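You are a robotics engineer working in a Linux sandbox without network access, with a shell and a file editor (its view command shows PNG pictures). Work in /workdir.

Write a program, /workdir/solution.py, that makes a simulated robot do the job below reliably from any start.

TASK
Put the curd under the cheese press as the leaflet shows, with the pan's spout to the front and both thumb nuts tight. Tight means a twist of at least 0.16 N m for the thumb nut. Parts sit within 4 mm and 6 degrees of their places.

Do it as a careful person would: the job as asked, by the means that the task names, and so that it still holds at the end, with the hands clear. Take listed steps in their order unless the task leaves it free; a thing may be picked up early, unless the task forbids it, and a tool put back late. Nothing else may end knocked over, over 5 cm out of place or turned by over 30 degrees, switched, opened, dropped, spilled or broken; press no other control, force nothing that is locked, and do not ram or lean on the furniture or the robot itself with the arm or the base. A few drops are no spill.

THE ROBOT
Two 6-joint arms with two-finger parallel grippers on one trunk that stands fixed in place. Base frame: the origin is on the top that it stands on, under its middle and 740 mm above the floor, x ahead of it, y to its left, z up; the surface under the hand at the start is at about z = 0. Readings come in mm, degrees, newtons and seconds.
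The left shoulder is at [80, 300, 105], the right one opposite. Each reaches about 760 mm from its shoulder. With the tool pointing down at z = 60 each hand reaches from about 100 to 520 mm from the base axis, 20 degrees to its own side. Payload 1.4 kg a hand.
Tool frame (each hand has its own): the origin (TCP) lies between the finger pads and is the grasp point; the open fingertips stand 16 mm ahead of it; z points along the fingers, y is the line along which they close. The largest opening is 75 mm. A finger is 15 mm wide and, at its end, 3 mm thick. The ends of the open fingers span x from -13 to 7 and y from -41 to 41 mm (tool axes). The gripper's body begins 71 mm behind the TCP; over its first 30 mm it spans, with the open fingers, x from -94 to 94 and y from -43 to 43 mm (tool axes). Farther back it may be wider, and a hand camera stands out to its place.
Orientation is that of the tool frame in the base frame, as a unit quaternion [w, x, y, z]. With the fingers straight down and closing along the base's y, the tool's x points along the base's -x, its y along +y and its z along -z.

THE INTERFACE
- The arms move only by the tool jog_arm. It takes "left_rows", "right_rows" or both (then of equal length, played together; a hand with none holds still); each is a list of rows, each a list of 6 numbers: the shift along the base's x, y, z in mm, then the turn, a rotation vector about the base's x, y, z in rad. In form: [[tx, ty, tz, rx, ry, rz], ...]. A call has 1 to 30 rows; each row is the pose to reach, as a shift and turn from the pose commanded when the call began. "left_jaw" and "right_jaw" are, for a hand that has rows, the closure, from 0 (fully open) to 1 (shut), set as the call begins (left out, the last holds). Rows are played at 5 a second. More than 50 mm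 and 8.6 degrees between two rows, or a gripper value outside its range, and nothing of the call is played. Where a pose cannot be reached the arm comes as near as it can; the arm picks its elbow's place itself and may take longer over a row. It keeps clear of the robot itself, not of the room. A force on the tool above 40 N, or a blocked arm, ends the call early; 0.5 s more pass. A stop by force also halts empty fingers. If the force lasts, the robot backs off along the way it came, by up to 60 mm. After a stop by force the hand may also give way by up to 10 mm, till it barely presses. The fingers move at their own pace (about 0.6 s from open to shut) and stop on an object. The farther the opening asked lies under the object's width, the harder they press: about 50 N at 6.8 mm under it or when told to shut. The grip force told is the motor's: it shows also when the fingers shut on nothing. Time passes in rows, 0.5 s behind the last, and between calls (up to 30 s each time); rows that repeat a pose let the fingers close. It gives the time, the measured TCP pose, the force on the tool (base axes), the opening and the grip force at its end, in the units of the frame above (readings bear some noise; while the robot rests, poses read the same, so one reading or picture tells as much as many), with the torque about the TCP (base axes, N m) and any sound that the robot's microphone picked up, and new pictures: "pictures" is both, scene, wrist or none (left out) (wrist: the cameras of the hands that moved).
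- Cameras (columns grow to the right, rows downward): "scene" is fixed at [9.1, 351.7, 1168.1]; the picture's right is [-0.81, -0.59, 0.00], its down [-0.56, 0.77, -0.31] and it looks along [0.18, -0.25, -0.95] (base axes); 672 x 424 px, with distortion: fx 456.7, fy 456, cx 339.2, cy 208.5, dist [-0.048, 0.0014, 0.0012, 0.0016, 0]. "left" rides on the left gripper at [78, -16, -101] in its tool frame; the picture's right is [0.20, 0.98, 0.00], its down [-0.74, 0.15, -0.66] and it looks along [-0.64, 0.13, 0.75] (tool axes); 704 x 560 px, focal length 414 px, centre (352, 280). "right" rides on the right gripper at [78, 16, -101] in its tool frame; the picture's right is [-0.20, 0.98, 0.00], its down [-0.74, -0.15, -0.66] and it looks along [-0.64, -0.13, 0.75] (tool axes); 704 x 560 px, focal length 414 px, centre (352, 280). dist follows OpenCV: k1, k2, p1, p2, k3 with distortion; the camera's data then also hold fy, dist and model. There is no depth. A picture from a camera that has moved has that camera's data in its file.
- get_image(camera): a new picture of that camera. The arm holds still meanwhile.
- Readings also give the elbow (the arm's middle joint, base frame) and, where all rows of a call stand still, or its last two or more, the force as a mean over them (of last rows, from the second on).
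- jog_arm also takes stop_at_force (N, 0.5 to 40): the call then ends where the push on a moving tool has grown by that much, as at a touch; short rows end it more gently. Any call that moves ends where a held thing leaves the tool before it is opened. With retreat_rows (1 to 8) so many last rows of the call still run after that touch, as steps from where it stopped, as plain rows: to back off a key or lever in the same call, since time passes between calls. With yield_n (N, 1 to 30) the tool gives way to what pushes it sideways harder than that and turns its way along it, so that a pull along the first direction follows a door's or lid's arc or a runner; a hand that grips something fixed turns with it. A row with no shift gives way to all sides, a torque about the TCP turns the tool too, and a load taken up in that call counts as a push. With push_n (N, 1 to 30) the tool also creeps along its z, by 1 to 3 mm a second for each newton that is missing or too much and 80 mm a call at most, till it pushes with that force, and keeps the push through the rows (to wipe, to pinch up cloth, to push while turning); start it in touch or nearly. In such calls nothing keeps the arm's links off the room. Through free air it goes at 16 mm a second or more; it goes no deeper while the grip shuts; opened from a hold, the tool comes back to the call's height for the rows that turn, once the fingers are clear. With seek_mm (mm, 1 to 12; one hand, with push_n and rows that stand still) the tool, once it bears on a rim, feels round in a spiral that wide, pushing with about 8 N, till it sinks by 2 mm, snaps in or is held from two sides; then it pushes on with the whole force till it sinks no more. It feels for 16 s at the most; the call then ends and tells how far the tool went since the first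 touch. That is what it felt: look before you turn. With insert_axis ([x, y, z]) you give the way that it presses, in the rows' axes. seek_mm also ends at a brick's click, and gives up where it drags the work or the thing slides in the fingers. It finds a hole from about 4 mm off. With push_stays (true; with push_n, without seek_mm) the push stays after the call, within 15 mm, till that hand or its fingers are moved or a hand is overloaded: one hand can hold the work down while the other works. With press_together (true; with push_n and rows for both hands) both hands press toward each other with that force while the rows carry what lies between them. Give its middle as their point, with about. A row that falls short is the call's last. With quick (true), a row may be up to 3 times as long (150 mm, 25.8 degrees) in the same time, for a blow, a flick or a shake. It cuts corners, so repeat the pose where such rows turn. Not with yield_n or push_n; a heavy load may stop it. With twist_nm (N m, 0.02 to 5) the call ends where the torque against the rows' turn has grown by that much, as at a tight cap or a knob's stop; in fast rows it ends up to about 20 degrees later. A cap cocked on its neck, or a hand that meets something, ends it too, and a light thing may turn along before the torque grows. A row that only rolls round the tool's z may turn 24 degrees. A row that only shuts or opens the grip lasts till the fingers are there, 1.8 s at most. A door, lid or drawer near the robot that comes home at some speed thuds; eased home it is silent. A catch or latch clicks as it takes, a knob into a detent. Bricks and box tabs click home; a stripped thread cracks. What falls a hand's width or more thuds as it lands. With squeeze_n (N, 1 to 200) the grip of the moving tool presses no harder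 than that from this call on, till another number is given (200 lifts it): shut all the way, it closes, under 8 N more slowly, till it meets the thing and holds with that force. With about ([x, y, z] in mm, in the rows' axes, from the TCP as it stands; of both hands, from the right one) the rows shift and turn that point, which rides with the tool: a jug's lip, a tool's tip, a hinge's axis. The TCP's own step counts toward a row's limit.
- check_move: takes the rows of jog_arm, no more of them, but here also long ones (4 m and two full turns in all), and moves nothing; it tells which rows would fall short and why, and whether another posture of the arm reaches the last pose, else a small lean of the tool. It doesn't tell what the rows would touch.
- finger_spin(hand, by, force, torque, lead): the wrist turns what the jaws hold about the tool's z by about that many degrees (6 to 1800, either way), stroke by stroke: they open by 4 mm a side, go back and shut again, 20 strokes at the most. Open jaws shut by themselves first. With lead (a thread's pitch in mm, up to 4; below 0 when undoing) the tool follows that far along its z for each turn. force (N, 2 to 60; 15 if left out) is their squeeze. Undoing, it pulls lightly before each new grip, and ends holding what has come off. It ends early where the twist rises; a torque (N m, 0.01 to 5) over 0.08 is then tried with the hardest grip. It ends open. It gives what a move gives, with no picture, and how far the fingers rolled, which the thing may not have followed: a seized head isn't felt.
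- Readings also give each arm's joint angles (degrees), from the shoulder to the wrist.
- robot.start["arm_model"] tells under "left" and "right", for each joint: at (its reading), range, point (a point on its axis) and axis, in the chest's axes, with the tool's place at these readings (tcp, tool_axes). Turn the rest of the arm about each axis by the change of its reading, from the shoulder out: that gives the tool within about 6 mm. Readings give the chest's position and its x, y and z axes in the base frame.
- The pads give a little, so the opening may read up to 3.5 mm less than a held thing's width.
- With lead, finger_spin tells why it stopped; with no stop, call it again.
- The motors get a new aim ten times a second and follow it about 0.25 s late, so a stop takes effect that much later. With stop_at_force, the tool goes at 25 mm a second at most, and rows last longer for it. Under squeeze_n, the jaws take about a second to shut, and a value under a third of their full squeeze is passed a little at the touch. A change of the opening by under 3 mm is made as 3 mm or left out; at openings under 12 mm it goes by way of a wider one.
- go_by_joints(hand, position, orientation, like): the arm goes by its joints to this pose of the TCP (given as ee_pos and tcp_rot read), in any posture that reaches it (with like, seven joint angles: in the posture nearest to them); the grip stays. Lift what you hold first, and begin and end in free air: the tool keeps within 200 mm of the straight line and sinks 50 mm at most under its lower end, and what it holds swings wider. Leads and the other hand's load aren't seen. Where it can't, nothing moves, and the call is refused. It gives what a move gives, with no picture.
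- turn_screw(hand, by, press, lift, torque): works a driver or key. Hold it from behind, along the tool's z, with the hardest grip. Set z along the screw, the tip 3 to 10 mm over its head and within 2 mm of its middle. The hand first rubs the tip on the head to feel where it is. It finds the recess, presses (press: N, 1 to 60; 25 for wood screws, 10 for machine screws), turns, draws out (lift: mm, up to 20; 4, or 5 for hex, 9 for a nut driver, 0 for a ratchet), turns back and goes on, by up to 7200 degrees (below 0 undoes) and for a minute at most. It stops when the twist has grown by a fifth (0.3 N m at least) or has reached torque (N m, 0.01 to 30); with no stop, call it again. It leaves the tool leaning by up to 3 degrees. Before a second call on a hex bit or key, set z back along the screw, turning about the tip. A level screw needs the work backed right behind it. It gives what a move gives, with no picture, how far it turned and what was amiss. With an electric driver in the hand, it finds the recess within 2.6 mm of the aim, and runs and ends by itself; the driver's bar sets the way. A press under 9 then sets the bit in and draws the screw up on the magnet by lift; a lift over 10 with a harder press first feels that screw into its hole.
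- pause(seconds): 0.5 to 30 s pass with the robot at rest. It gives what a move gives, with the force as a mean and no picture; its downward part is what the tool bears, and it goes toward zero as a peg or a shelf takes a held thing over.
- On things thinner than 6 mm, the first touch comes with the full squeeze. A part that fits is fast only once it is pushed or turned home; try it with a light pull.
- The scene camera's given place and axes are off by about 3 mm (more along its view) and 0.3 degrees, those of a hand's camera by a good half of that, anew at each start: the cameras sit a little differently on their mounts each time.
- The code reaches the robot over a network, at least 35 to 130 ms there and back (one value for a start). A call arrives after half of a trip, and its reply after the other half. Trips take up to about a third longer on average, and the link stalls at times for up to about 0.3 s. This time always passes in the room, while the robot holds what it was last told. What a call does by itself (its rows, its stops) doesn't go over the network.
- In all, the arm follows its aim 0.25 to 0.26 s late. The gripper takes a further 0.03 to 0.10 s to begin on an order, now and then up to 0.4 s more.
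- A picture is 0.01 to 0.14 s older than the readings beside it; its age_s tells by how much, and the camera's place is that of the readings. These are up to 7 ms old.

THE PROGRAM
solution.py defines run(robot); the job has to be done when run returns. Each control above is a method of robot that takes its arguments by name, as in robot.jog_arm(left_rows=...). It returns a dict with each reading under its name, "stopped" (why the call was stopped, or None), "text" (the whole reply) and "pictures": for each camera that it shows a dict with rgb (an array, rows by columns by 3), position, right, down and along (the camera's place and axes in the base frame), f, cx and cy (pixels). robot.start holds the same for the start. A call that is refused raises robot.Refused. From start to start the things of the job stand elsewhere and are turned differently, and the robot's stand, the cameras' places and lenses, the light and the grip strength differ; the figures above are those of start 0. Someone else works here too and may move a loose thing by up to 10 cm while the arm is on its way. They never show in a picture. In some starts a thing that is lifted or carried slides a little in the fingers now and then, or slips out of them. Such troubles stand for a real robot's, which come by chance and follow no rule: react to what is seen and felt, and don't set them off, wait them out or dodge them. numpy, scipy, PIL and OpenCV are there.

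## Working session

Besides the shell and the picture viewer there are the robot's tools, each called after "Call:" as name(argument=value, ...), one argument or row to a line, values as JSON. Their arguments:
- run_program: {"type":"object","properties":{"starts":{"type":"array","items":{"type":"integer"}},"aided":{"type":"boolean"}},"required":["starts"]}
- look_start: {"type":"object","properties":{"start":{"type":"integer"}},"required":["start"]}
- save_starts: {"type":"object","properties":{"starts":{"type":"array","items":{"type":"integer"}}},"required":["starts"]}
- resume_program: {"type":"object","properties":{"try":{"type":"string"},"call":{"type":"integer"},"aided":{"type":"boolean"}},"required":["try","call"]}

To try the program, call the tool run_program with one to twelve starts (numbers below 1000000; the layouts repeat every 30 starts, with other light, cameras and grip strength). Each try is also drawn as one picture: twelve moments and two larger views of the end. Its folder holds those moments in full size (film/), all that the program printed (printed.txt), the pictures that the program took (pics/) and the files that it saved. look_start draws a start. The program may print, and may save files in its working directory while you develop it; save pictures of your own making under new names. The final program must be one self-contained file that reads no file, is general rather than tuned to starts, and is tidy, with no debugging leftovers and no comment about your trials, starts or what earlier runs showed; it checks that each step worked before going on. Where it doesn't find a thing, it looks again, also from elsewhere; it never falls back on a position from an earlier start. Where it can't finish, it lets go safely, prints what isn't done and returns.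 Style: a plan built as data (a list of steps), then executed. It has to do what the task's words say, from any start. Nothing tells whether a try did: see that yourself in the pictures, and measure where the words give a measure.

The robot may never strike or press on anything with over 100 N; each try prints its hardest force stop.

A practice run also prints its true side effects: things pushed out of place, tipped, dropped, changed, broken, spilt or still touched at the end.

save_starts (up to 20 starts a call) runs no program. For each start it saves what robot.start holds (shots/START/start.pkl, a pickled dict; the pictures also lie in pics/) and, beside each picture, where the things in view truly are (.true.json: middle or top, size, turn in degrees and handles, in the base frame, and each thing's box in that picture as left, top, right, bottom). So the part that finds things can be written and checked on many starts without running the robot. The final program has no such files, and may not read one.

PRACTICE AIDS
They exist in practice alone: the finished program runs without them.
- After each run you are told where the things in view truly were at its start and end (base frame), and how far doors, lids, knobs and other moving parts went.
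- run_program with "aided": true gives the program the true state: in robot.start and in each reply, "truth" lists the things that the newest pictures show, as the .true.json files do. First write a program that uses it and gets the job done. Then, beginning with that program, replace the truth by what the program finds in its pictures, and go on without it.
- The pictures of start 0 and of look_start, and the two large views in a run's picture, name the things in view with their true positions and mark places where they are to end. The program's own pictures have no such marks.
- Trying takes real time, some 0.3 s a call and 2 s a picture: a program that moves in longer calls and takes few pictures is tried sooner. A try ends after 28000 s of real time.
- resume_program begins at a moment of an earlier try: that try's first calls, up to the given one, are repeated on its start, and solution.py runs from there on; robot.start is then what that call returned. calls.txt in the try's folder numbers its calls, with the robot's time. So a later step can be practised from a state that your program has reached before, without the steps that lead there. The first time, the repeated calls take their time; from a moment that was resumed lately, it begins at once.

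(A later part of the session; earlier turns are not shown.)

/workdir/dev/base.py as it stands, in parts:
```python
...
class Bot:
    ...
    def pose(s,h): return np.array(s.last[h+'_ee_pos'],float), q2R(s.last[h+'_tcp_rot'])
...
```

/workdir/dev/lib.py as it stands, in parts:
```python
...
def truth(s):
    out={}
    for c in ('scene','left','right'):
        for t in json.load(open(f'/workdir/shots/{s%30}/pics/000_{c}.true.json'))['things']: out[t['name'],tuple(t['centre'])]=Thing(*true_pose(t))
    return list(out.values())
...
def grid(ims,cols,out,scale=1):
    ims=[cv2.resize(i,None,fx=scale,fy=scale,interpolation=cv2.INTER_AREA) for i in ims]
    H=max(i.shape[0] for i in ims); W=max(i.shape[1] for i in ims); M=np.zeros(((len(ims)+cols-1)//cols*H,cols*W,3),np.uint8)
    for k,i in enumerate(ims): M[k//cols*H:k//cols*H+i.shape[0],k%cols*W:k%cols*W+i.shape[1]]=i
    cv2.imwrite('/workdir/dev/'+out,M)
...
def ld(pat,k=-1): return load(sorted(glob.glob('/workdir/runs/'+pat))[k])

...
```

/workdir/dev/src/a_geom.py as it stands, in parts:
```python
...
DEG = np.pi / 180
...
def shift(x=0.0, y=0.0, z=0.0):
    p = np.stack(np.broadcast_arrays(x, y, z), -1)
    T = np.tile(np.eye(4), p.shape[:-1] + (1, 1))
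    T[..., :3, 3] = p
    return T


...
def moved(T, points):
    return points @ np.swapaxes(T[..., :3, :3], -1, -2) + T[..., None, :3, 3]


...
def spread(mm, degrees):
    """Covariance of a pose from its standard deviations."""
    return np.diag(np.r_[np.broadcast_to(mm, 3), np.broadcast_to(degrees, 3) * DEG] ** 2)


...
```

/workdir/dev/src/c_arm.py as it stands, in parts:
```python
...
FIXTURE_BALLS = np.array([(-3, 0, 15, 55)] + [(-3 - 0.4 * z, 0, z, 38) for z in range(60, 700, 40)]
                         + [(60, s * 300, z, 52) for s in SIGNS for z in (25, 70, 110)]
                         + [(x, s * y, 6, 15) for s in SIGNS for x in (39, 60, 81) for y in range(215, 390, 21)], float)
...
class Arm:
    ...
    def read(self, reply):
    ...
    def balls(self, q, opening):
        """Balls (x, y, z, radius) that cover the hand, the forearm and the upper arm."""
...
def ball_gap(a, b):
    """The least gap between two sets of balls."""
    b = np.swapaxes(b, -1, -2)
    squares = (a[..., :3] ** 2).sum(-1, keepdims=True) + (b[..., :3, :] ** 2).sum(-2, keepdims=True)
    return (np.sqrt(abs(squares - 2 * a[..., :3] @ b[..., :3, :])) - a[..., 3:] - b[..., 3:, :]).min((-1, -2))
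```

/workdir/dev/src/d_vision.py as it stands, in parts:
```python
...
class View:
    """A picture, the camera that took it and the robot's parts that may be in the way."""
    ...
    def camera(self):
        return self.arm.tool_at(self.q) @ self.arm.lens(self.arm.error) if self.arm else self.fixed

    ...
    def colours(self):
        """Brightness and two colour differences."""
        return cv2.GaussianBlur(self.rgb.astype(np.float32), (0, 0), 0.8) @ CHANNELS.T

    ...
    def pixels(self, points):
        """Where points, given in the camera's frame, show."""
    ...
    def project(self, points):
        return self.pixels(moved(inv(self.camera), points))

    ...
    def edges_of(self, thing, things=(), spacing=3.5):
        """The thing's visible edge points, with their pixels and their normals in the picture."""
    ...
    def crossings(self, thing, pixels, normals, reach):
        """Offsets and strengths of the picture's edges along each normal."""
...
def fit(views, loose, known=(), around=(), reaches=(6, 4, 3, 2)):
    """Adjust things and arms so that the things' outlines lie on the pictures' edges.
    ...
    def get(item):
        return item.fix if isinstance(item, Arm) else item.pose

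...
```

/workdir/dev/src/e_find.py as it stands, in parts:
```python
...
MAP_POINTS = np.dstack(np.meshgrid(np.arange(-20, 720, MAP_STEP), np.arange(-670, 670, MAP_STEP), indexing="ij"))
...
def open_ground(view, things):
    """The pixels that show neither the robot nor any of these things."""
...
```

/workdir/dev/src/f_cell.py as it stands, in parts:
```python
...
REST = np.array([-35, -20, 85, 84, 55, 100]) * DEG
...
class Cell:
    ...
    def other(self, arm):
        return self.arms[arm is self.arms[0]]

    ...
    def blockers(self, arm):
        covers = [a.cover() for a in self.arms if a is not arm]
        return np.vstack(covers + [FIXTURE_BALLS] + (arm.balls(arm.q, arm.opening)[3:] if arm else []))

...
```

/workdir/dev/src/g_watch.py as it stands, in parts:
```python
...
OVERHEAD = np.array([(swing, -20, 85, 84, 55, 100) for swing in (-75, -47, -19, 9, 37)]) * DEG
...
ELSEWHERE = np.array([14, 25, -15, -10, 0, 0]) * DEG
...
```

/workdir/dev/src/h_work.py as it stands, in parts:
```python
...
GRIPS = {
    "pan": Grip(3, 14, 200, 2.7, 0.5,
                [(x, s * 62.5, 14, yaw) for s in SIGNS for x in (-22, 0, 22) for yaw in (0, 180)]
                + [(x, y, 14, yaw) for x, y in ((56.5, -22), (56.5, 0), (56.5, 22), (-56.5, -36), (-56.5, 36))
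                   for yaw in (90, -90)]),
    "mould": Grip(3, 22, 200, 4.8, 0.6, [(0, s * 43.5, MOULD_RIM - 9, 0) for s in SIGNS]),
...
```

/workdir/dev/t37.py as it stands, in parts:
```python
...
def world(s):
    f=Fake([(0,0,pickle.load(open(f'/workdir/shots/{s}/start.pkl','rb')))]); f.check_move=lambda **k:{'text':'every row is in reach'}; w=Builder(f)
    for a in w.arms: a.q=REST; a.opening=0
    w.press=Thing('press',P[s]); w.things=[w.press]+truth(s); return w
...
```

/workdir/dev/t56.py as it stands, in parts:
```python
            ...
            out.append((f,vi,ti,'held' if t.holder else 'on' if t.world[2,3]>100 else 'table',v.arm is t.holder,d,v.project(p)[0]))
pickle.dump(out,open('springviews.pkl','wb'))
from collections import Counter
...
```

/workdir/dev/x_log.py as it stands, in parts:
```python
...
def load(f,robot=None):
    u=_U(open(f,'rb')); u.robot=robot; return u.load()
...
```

View /workdir/dev/v.png

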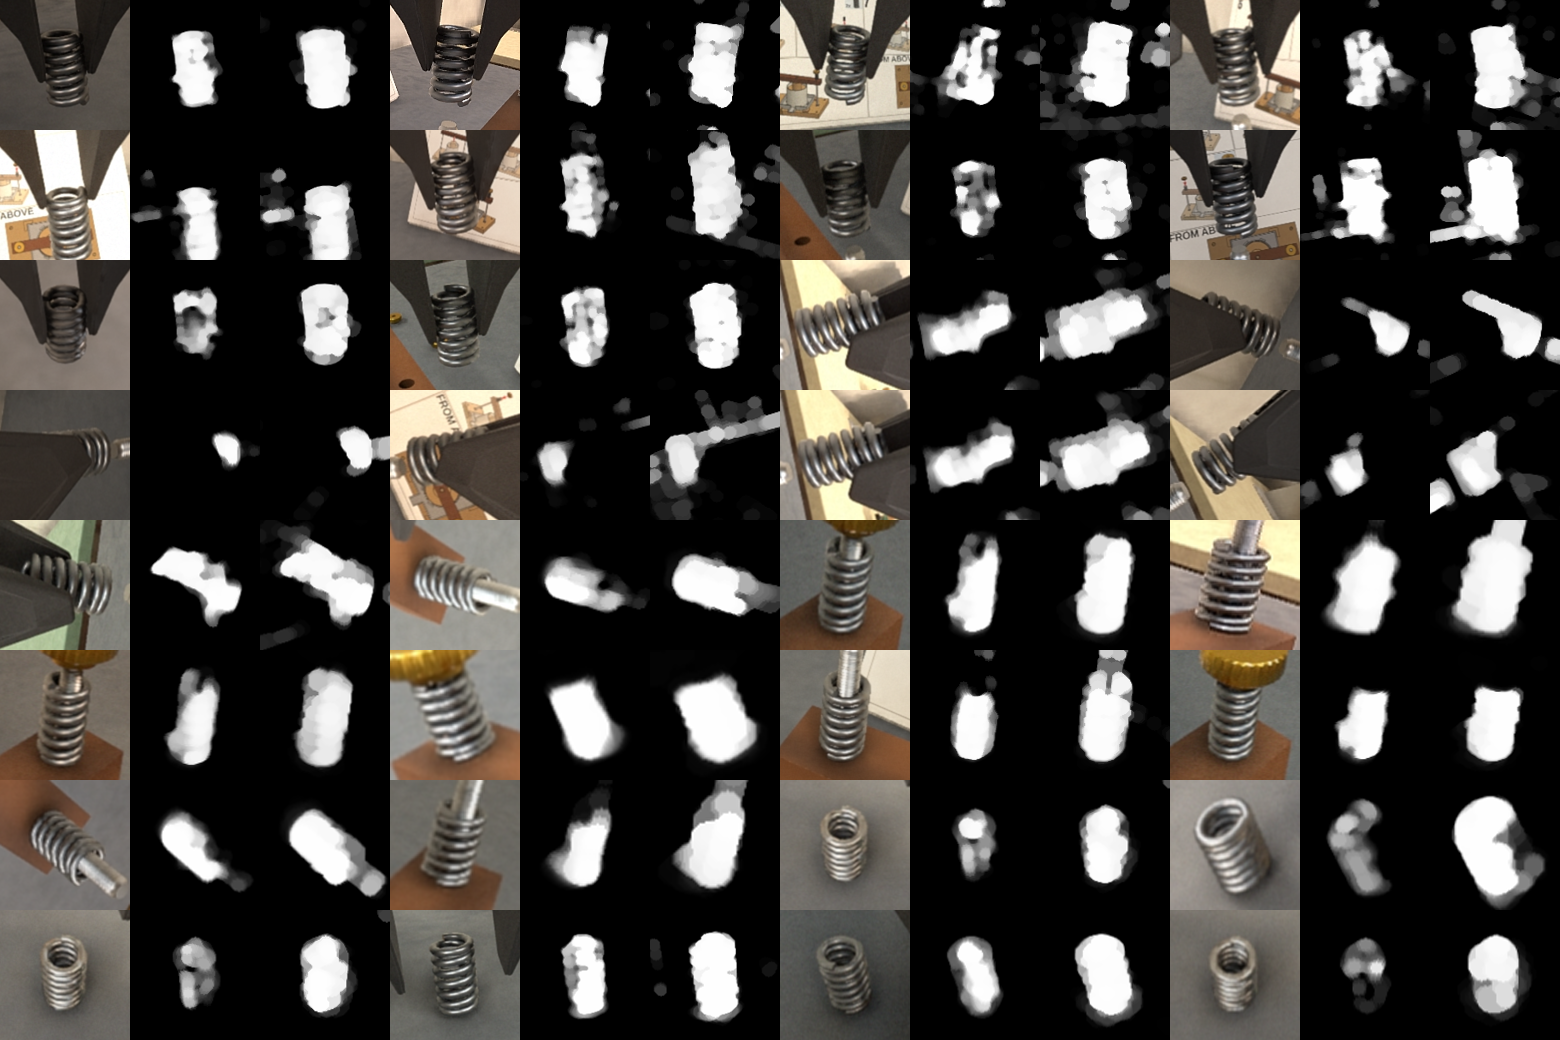

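```bash
cd /workdir/dev; cat > t59.py <<'E'
from lib import *
out=pickle.load(open('springviews.pkl','rb')); r=np.random.default_rng(1)
def disc(n): return cv2.getStructuringElement(cv2.MORPH_ELLIPSE,(n,n))
def new(v,lo=0.02,span=0.07,c=5,o=11,sat0=0.4):
    g=np.log(v.colours[...,0]+15)
    sat=cv2.GaussianBlur(norm(v.colours[...,1:],axis=2)/(v.colours[...,0]+15),(0,0),1.5)
    gx,gy=(cv2.Sobel(g,cv2.CV_32F,*d)/8 for d in((1,0),(0,1)))
    b=((np.hypot(gx,gy)-lo)/span).clip(0,1)/(1+(sat/sat0)**4)
    b=cv2.morphologyEx(cv2.morphologyEx(b,cv2.MORPH_CLOSE,disc(c)),cv2.MORPH_OPEN,disc(o))
    return (cv2.GaussianBlur(cv2.erode(b,np.ones((3,3))),(0,0),1)*v.level/2)[...,None]
V={'old':None,'b':{},'c':dict(c=7),'d':dict(span=0.05,c=7,sat0=0.45),'e':dict(lo=0.025,span=0.1,c=7)}
res={}
for key,n in ((('held',True),60),(('held',False),30),(('on',False),50),(('table',False),50)):
    g=[o for o in out if (o[3],o[4])==key]
    for i in r.permutation(len(g))[:n]:
        f,vi,ti,*_=g[i]; c,views=load(f); v=views[vi]; t=c.things[ti]; P=t.pose
        if key[0]=='on' and not t.place: continue
        for name,k in V.items():
            if k is not None: v.busy=new(v,**k)
            t.pose=P; s=fit([v],{t:(spread(1.5,1.5),P)},[],c.things)[0][t]; d=norm(v.project(moved(t.world,np.array([[0,0,15.]])))-v.project(moved(t.world@inv(t.pose)@P,np.array([[0,0,15.]]))))
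            _,px,nn=v.edges_of(t,c.things); 
            if len(px)>3:
                of,st=v.crossings(t,px,nn,4); cen=v.project(moved(t.world,np.array([[0,0,15.]]))); sg=np.sign(((px-cen)*nn).sum(1)); b=np.median((of[np.arange(len(px)),st.argmax(1)]*sg)[st.max(1)>0.035]) if (st.max(1)>0.035).any() else np.nan
            else: b=np.nan
            t.pose=Q=P@shift(0,0,40 if key[0]=='on' else -45 if key[0]=='held' else 0)@shift(35*(key[0]=='table')); s0=fit([v],{t:(spread(1.5,1.5),Q)},[],c.things)[0][t]
            res.setdefault((key,name),[]).append((s,d,b,s0))
for k,a in res.items():
    a=np.array(a); print(k,len(a),'share q5,20,50',np.quantile(a[:,0],[.05,.2,.5]),'moved',np.quantile(a[:,1],[.5,.9]),'bias',np.nanmedian(a[:,2]).round(2),'false',np.quantile(a[:,3],[.5,.9,.98]))
E
time python t59.py
```

```text
(('held', True), 'old') 60 share q5,20,50 [0.4  0.63 0.77] moved [0.32 1.28] bias -0.09 false [0.05 0.27 0.31]
(('held', True), 'b') 60 share q5,20,50 [0.55 0.64 0.77] moved [0.48 1.56] bias -0.2 false [0.01 0.22 0.28]
(('held', True), 'c') 60 share q5,20,50 [0.46 0.65 0.78] moved [0.36 1.36] bias -0.14 false [0.03 0.18 0.29]
(('held', True), 'd') 60 share q5,20,50 [0.43 0.64 0.79] moved [0.35 1.16] bias -0.02 false [0.03 0.22 0.29]
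(('held', True), 'e') 60 share q5,20,50 [0.46 0.63 0.74] moved [0.69 1.91] bias -0.3 false [0.01 0.1  0.26]
(('held', False), 'old') 30 share q5,20,50 [0.42 0.5  0.58] moved [0.44 1.03] bias 0.12 false [0.04 0.3  0.36]
(('held', False), 'b') 30 share q5,20,50 [0.41 0.48 0.57] moved [0.37 1.06] bias 0.02 false [0.02 0.25 0.29]
(('held', False), 'c') 30 share q5,20,50 [0.41 0.47 0.54] moved [0.33 1.07] bias -0.02 false [0.02 0.25 0.3 ]
(('held', False), 'd') 30 share q5,20,50 [0.36 0.48 0.52] moved [0.44 1.02] bias 0.12 false [0.03 0.27 0.3 ]
(('held', False), 'e') 30 share q5,20,50 [0.39 0.43 0.53] moved [0.64 1.2 ] bias -0.16 false [0.02 0.18 0.28]
(('on', False), 'old') 37 share q5,20,50 [0.66 0.79 0.84] moved [0.9 2.9] bias -0.12 false [0.08 0.26 0.38]
(('on', False), 'b') 37 share q5,20,50 [0.63 0.74 0.81] moved [1.42 3.74] bias -0.42 false [0.   0.05 0.18]
(('on', False), 'c') 37 share q5,20,50 [0.68 0.71 0.81] moved [1.24 3.69] bias -0.41 false [0.02 0.1  0.17]
(('on', False), 'd') 37 share q5,20,50 [0.65 0.74 0.84] moved [1.27 3.41] bias -0.29 false [0.03 0.14 0.24]
(('on', False), 'e') 37 share q5,20,50 [0.56 0.66 0.73] moved [1.57 3.74] bias -0.62 false [0.   0.06 0.21]
(('table', False), 'old') 50 share q5,20,50 [0.56 0.68 0.81] moved [0.38 2.03] bias -0.32 false [0.   0.08 0.17]
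(('table', False), 'b') 50 share q5,20,50 [0.46 0.65 0.77] moved [0.53 1.79] bias -0.28 false [0.   0.08 0.17]
(('table', False), 'c') 50 share q5,20,50 [0.49 0.69 0.8 ] moved [0.46 1.93] bias -0.3 false [0.   0.06 0.1 ]
(('table', False), 'd') 50 share q5,20,50 [0.58 0.74 0.87] moved [0.67 2.34] bias -0.08 false [0.   0.06 0.09]
(('table', False), 'e') 50 share q5,20,50 [0.42 0.55 0.68] moved [0.86 2.08] bias -0.52 false [0.   0.06 0.14]
real	0m44.911s
user	0m44.572s
sys	0m0.384s
```

```bash
cd /workdir/runs; head -14 032_start41/printed.txt | cut -c1-120;  awk '/STEP put the right spring/{f=1} f' 032_start41/printed.txt | grep -avE "found nut|stroke|^      |align|sits" | cut -c1-140 | head -90
```

```text
STEP find the press and its parts 0 0 0 0
   found leaflet 0.81 0.87 [ 638.63 -132.24    1.23   -0.01]
   found mould 0.75 0.81 [ 435.2  -224.65   -0.22   -0.  ]
   found bar 0.9 0.93 [505.51 301.94   0.67  -0.69]
   found follower 0.87 0.84 [ 273.63 -338.18    0.     -0.  ]
      turns [0.7  0.28 0.8  0.27]
   found pan 0.71 0.8 [287.14 226.7   -0.1   -2.81]
   found nut 0.92 0.79 [145.81 228.26   0.06   0.  ]
   found nut 0.92 0.81 [299.86 414.01  -0.21   0.  ]
   found spring 0.71 0.87 [ 388.96 -347.79   -0.06    0.  ]
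   found spring 0.37 0.68 [ 189.88 -515.43   -0.02   -0.  ]
   found spring 0.23 0.57 [ 190.24 -491.31    0.04    0.  ]
   found spring 0.08 0.15 [ 322.27 -342.97    0.01   -0.  ]
STEP set the pan on the base, its spout to the front 0 79 36 27
STEP put the right spring on 0 486 233 58
   pick spring right 0.75 tilt 25 [-4.08  1.09 28.06] [ 388.96 -347.79   -0.06    0.  ]
   look 0.84 [-1.38  0.32 -0.09 -0.   -0.01  0.  ]
   look 0.74 [-0.1  -0.92  0.01  0.01 -0.    0.  ]
   look 0.89 [ 0.03 -0.17 -0.19  0.02 -0.02  0.  ]
   grip 16.8 [ 0.58  0.16 -1.15 -0.08  0.5   0.02] [0.  0.7 0.2]
   look 0.93 [ 0.06  0.41 -0.37 -0.04 -0.02  0.  ]
   look 0.95 [-0.42 -0.77  0.06  0.02  0.03 -0.  ]
STEP put the left spring on 0 582 279 66
   found spring 0.35 0.69 [ 196.   -506.9    -0.02   -0.  ]
   found spring 0.25 0.28 [ 191.36 -529.83   -0.      0.  ]
   found spring 0.11 0.0 [ 710. -348.    0.    0.]
Trouble while trying to put the left spring on: the spring was not found.
   found spring 0.08 0.0 [ 194. -512.    0.    0.]
   found spring 0.05 0.01 [69.57  2.03  0.   -0.  ]
   found spring 0.04 0.0 [ 170. -548.    0.    0.]
STEP put the left spring on 1 734 345 74
   found spring 0.39 0.78 [ 193.46 -507.14   -0.01    0.  ]
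   found spring 0.15 0.44 [ 189.39 -530.15    0.      0.  ]
   found spring 0.08 0.0 [ 710. -348.    0.    0.]
Trouble while trying to put the left spring on: the spring was not found.
   found spring 0.09 0.0 [ 194. -512.    0.    0.]
   found spring 0.06 0.02 [69.01  3.97  0.01 -0.  ]
   found spring 0.05 0.0 [ 170. -548.    0.    0.]
STEP put the left spring on 2 873 407 83
   found spring 0.35 0.64 [ 193.51 -507.67   -0.02   -0.  ]
   found spring 0.15 0.31 [ 188.44 -529.67   -0.01   -0.  ]
   found spring 0.1 0.0 [ 706. -348.    0.    0.]
Trouble while trying to put the left spring on: the spring was not found.
   found spring 0.07 0.0 [ 194. -512.    0.    0.]
   found spring 0.05 0.01 [69.16  3.89  0.   -0.  ]
   found spring 0.04 0.08 [ 236.65 -155.19    0.     -0.  ]
STEP put the left spring on 3 1009 469 92
   found spring 0.41 0.63 [ 194.63 -507.32   -0.01   -0.  ]
   pick spring right 0.76 tilt 30 [-1.29  4.83 27.66] [ 194.63 -507.32   -0.01   -0.  ]
   look 0.84 [-4.15  0.81 -0.05 -0.    0.    0.  ]
   look 0.77 [-0.27  0.16 -0.21 -0.01 -0.    0.  ]
   look 0.79 [-0.21  0.14  0.   -0.   -0.01 -0.  ]
   grip 16.8 [-0.05 -0.35 -0.37 -0.05  0.38  0.01] [ 1.1  0.  -0.5]
   look 0.78 [-0.06 -0.63  0.23  0.08  0.01  0.  ]
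   look 0.6 [-0.79 -0.48 -0.05  0.03 -0.02  0.  ]
STEP start the right thumb nut 0 1201 546 102
   pick nut left 0.36 tilt 40 [-4.55 -4.55 17.66] [299.78 413.86  -0.28   0.  ]
   look 0.86 [ 0.71  0.65 -0.33 -0.03  0.05  0.  ]
   look 0.88 [-0.01  0.9   0.09 -0.04  0.03  0.  ]
   look 0.97 [ 0.56  0.25  0.42 -0.04  0.07 -0.  ]
   grip 28.8 [ 0.69  0.35 -0.37  0.01  0.18  0.05] [ 0.4 -0.4  0.9]
   look 0.93 [-0.16  0.56 -0.   -0.13 -0.13  0.  ]
   look 0.91 [ 0.18  0.26 -0.1  -0.06  0.16 -0.  ]
STEP start the left thumb nut 0 1283 588 110
   pick nut right 0.26 tilt 30 [-2.5  -4.33 18.66] [144.74 227.36   0.31   0.  ]
   look 0.78 [-1.61 -2.81 -0.35 -0.03  0.02  0.  ]
   look 0.72 [ 1.8  -0.88 -0.52 -0.04  0.05  0.  ]
Trouble while trying to start the left thumb nut: the right hand does not get down to the nut.
STEP start the left thumb nut 1 1351 628 112
   pick nut right 0.24 tilt 35 [ 2.87 -4.97 18.19] [146.   228.34  -0.16   0.  ]
   look 0.79 [-0.28 -4.04 -0.4  -0.01 -0.01  0.  ]
   look 0.87 [-0.1   0.95 -1.   -0.14 -0.04  0.  ]
Trouble while trying to start the left thumb nut: the right hand does not get down to the nut.
STEP start the left thumb nut 2 1421 669 114
   pick nut right 0.26 tilt 35 [ 2.87 -4.97 18.19] [145.87 227.89  -0.22   0.  ]
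   look 0.79 [-0.16 -3.58 -0.38 -0.01 -0.02  0.  ]
   look 0.81 [ 0.05  0.51 -1.01 -0.11 -0.06  0.  ]
Trouble while trying to start the left thumb nut: the right hand does not get down to the nut.
STEP start the left thumb nut 3 1495 709 116
   relay -0.02 0.32 [204.36 225.46   0.    -0.64]
   pick nut left 0.32 tilt 10 [-1.74  0.   19.85] [146.05 228.12  -0.     0.  ]
   look 0.82 [ 0.15 -0.11 -0.06  0.01 -0.    0.  ]
   look 0.83 [ 0.63 -0.2  -0.23 -0.    0.04  0.  ]
   look 0.84 [ 0.37 -0.13 -0.03 -0.02  0.01  0.  ]
   grip 28.8 [-0.45  0.5  -0.26 -0.1   0.33 -0.  ] [-0.4  0.   2. ]
   look 0.89 [ 0.49 -0.   -0.23 -0.11  0.56 -0.  ]
   look 0.9 [ 0.08  0.03 -0.11  0.06  0.07 -0.  ]
   pick nut right 0.39 tilt 35 [-2.87 -4.97 18.19] [204.51 223.82   0.     0.15]
   look 0.72 [-5.08 -3.58 -0.5  -0.04  0.01  0.  ]
   look 0.84 [ 0.99  0.53 -0.88 -0.12  0.09  0.  ]
   look 0.95 [ 2.1   0.99 -1.17 -0.21  0.13  0.  ]
   grip 28.8 [ 2.04  0.32 -1.43 -0.3  -0.03  0.02] [-1.1 -0.5  0.2]
   look 0.93 [-0.24  1.52 -0.35 -0.73  0.31  0.  ]
   look 0.98 [ 0.29  0.43 -0.19  0.1   0.14  0.  ]
STEP tighten the right thumb nut 0 1627 783 127
STEP tighten the left thumb nut 0 1834 833 129
STEP make sure that the right thumb nut is still tight 0 2042 881 131
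ALL DONE 2087 903 133
```

```bash
cd /workdir/dev; python - <<'E'
from lib import *
log=pickle.load(open('/workdir/runs/032_start41/log.pkl','rb'))
for i in range(588,604):
    n,k,o=log[i]
    if n=='check_move': print(i,o['text'][:150])
    elif n=='jog_arm':
        key=[a for a in k if 'rows' in a][0]; h=key[:-5]; r=np.array(k[key]); print(i,h,len(r),r[-1],o[h+'_ee_pos'],o[h+'_joint angles'],o[h+'_ft_force'],o['stopped'],o[h+'_opening'])
fs=sorted(glob.glob('/workdir/runs/032_start41/pics/*.png'),key=lambda p:int(os.path.basename(p).split('_')[0]))
print([os.path.basename(f) for f in fs[:22]])
ims=[cv2.imread(f) for f in fs[10:13]+fs[17:18]]+[cv2.resize(cv2.imread(f),None,fx=.5,fy=.5) for f in sorted(glob.glob('/workdir/runs/032_start41/dbg059*'))[:2]]
grid(ims,3,'v.png',0.85)
E
```

```text
588 right 19 [  68.53 -130.67  108.55    1.04    0.75   -1.46] [322.8, -323.3, 354.1] [-34.6, -20.3, 0.0, 85.7, 83.2, 55.3, 99.9] [-1.0, -0.7, 0.1] None 0.0
589 right hand would fall short: row 7 (row 7: joint 6 at its end (1 is at the shoulder); short by 75.0 mm and 216.0 degrees; another posture of the arm r
590 every row is in reach
591 right 10 [ 26.98 112.81 -22.82  -0.34  -0.08   0.64] [349.1, -211.3, 333.7] [-3.6, -12.4, 0.0, 80.8, 77.4, 66.4, 84.6] [-0.6, 0.1, 0.0] None 46.4
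592 right 13 [-26.83 177.44 -15.55  -0.44  -0.42   0.86] [322.5, -32.9, 318.3] [37.3, -0.7, 0.0, 71.1, 66.7, 84.4, 57.8] [-1.5, -0.7, -2.5] None 46.4
593 right 11 [-50.46 105.32 -61.66  -0.31  -0.25   0.52] [272.3, 71.3, 257.4] [58.7, 11.4, 0.0, 68.2, 61.3, 95.2, 36.8] [0.8, 0.3, -0.4] None 46.4
594 right 25 [-168.36  115.77 -133.73   -0.22   -0.13    0.58] [105.0, 187.5, 124.9] [86.1, 28.6, 0.0, 71.9, 48.2, 100.5, 25.5] [-0.3, 1.0, 1.1] None 46.4
596 right 8 [ 14.14  26.56 -56.26   0.    -0.     0.  ] [114.3, 209.8, 78.2] [85.2, 34.3, 0.0, 73.7, 40.4, 100.3, 24.5] [-1.0, -0.4, -0.4] None 46.4
598 right 6 [ 10.37  14.86 -30.68  -0.    -0.     0.  ] [114.4, 209.7, 78.2] [85.2, 34.3, 0.0, 73.7, 40.4, 100.3, 24.5] [-0.4, -0.1, 1.0] None 46.4
599 right 5 [ 10.19  12.   -12.    -0.01  -0.     0.01] [114.4, 209.7, 78.1] [85.2, 34.3, 0.0, 73.7, 40.4, 100.2, 24.5] [-0.1, 0.2, 0.0] None 46.4
600 right 2 [ 1.81  0.    0.   -0.01 -0.    0.01] [115.7, 209.1, 75.9] [85.1, 34.7, 0.0, 73.5, 40.6, 100.2, 23.9] [0.0, -1.4, -0.5] None 46.4
601 right 4 [0. 0. 0. 0. 0. 0.] [115.8, 209.1, 76.0] [85.1, 34.7, 0.0, 73.5, 40.6, 100.2, 23.9] [-0.7, -1.0, -0.5] None 46.4
602 right 10 [-23.63 -42.01  91.48   0.01   0.01  -0.01] [94.0, 167.7, 159.7] [87.3, 25.5, 0.0, 68.1, 56.3, 100.8, 26.3] [-0.5, -0.1, 0.2] None 46.4
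603 right 19 [ 180.13 -149.26   53.61    0.08    0.28   -0.95] [272.3, 19.3, 217.6] [54.2, 10.0, 0.0, 74.3, 70.5, 96.9, 52.9] [0.5, 0.0, -0.1] None 46.4
['000_scene.png', '000_left.png', '000_right.png', '008_left.png', '010_left.png', '012_left.png', '015_left.png', '017_left.png', '020_left.png', '022_left.png', '028_right.png', '031_right.png', '033_right.png', '035_right.png', '038_right.png', '040_right.png', '043_right.png', '048_scene.png', '054_left.png', '057_left.png', '059_left.png', '063_left.png']
```

View /workdir/dev/v.png

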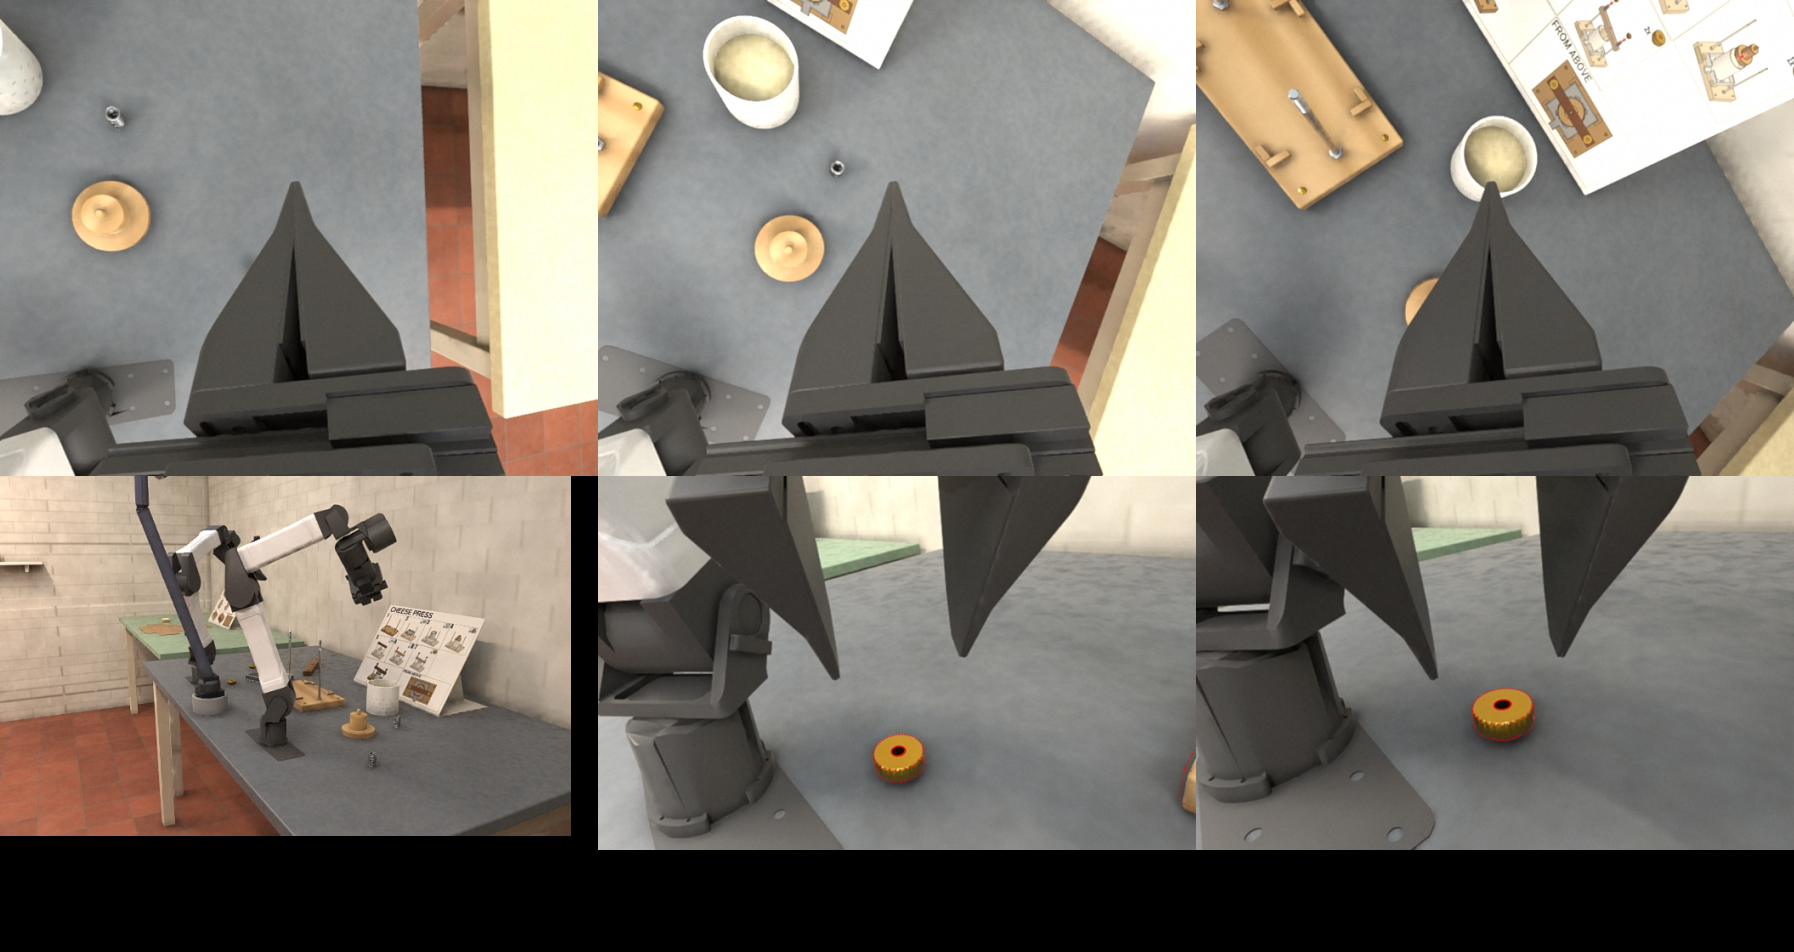

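```bash
cd /workdir/dev; cat > t60.py <<'E'
from lib import *
for run,i in (('032_start41',598),('032_start43',429)):
  log=pickle.load(open(f'/workdir/runs/{run}/log.pkl','rb'))
  c=ld(run+'/ck*step5*')
  for j in ([598]+[j for j in range(628,709) if log[j][0]=='jog_arm' and len(log[j][1].get('right_rows',[]))==5 ] if '41' in run else [429]):
    for a in c.arms: a.read(log[j][2])
    a=c.arms[1]; B=a.balls(a.q,a.opening); O=c.other(a).balls(c.other(a).q,0)
    print(run,j,a.q/DEG,'other',[[round(float(ball_gap(b,o))) for o in O] for b in B[:2]],'fix',[round(float(ball_gap(b,FIXTURE_BALLS))) for b in B[:3]],'upper',ball_gap(B[0],B[3]))
c=ld('032_start41/ck*step1*'); pic=c.first_pictures
def cover(postures):
    tot=0; pts=np.dstack([MAP_POINTS,np.full(MAP_POINTS.shape[:2],15.)])
    for a in c.arms:
        c.other(a).q=REST; a.opening=0
        for q in postures:
            a.q=q; v=View(pic[a.hand],a,c.blockers(a)); local=moved(inv(v.camera),pts).astype(np.float32); px=v.pixels(local).astype(np.float32)
            seen=cv2.remap(open_ground(v,[]),px,None,cv2.INTER_NEAREST)*(local[...,2]>20); d=norm(local,axis=2)
            tot=tot+cv2.erode(seen,np.ones((13,13),np.uint8))*(400/d).clip(0,1)**2*(abs(v.camera[2,3]-15)/d)**3
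    return tot
def show(t):
    im=cv2.applyColorMap((np.sqrt(t/1.5).clip(0,1)*255).astype(np.uint8),cv2.COLORMAP_VIRIDIS)
    for s in range(30):
        for th in truth(s):
            if th.kind in('spring','nut'): cv2.circle(im,(int((th.pose[1,3]+670)/2),int((th.pose[0,3]+20)/2)),2,(0,0,255),-1)
            elif th.kind in GRIPS: cv2.circle(im,(int((th.pose[1,3]+670)/2),int((th.pose[0,3]+20)/2)),1,(255,255,255),-1)
    return im[::-1,::-1]
if __name__=='__main__':
    ex=np.array([(-105,-20,85,84,55,100)])*DEG
    ex2=np.array([(-100,-20,85,84,55,100),(-60,10,70,70,55,100)])*DEG
    grid([show(cover(p)) for p in (OVERHEAD,np.vstack([OVERHEAD,ex]),OVERHEAD+ELSEWHERE,np.vstack([OVERHEAD,ex2]))],2,'v.png',1.2)
E
python t60.py
```

```text
032_start41 598 [ 85.2   34.38  73.58  40.51 100.24  24.58] other [[225, 283, 118, 35], [168, 220, 72, 36]] fix [21, 85, 137] upper 241.95731817329266
032_start41 639 [ 76.31  39.69  74.62  34.97  64.74 -36.01] other [[227, 312, 192, 44], [162, 254, 156, 99]] fix [20, 96, 160] upper 247.71443996720217
032_start41 640 [ 76.31  39.69  74.63  34.97  64.7  -36.11] other [[227, 312, 192, 45], [162, 254, 156, 99]] fix [20, 96, 160] upper 247.7082493449717
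032_start41 679 [ 76.27  39.75  74.46  35.47  64.56 -36.26] other [[228, 312, 191, 45], [162, 254, 155, 98]] fix [21, 96, 160] upper 247.3418356629616
032_start41 680 [ 76.28  39.77  74.43  35.48  64.56 -36.25] other [[228, 312, 191, 45], [162, 254, 155, 98]] fix [21, 96, 160] upper 247.35216920178675
032_start43 429 [-57.11 -26.76 136.58  71.7   89.12 -39.74] other [[721, 761, 586, 594], [690, 734, 609, 623]] fix [28, 149, 148] upper 32.755882434044395
```

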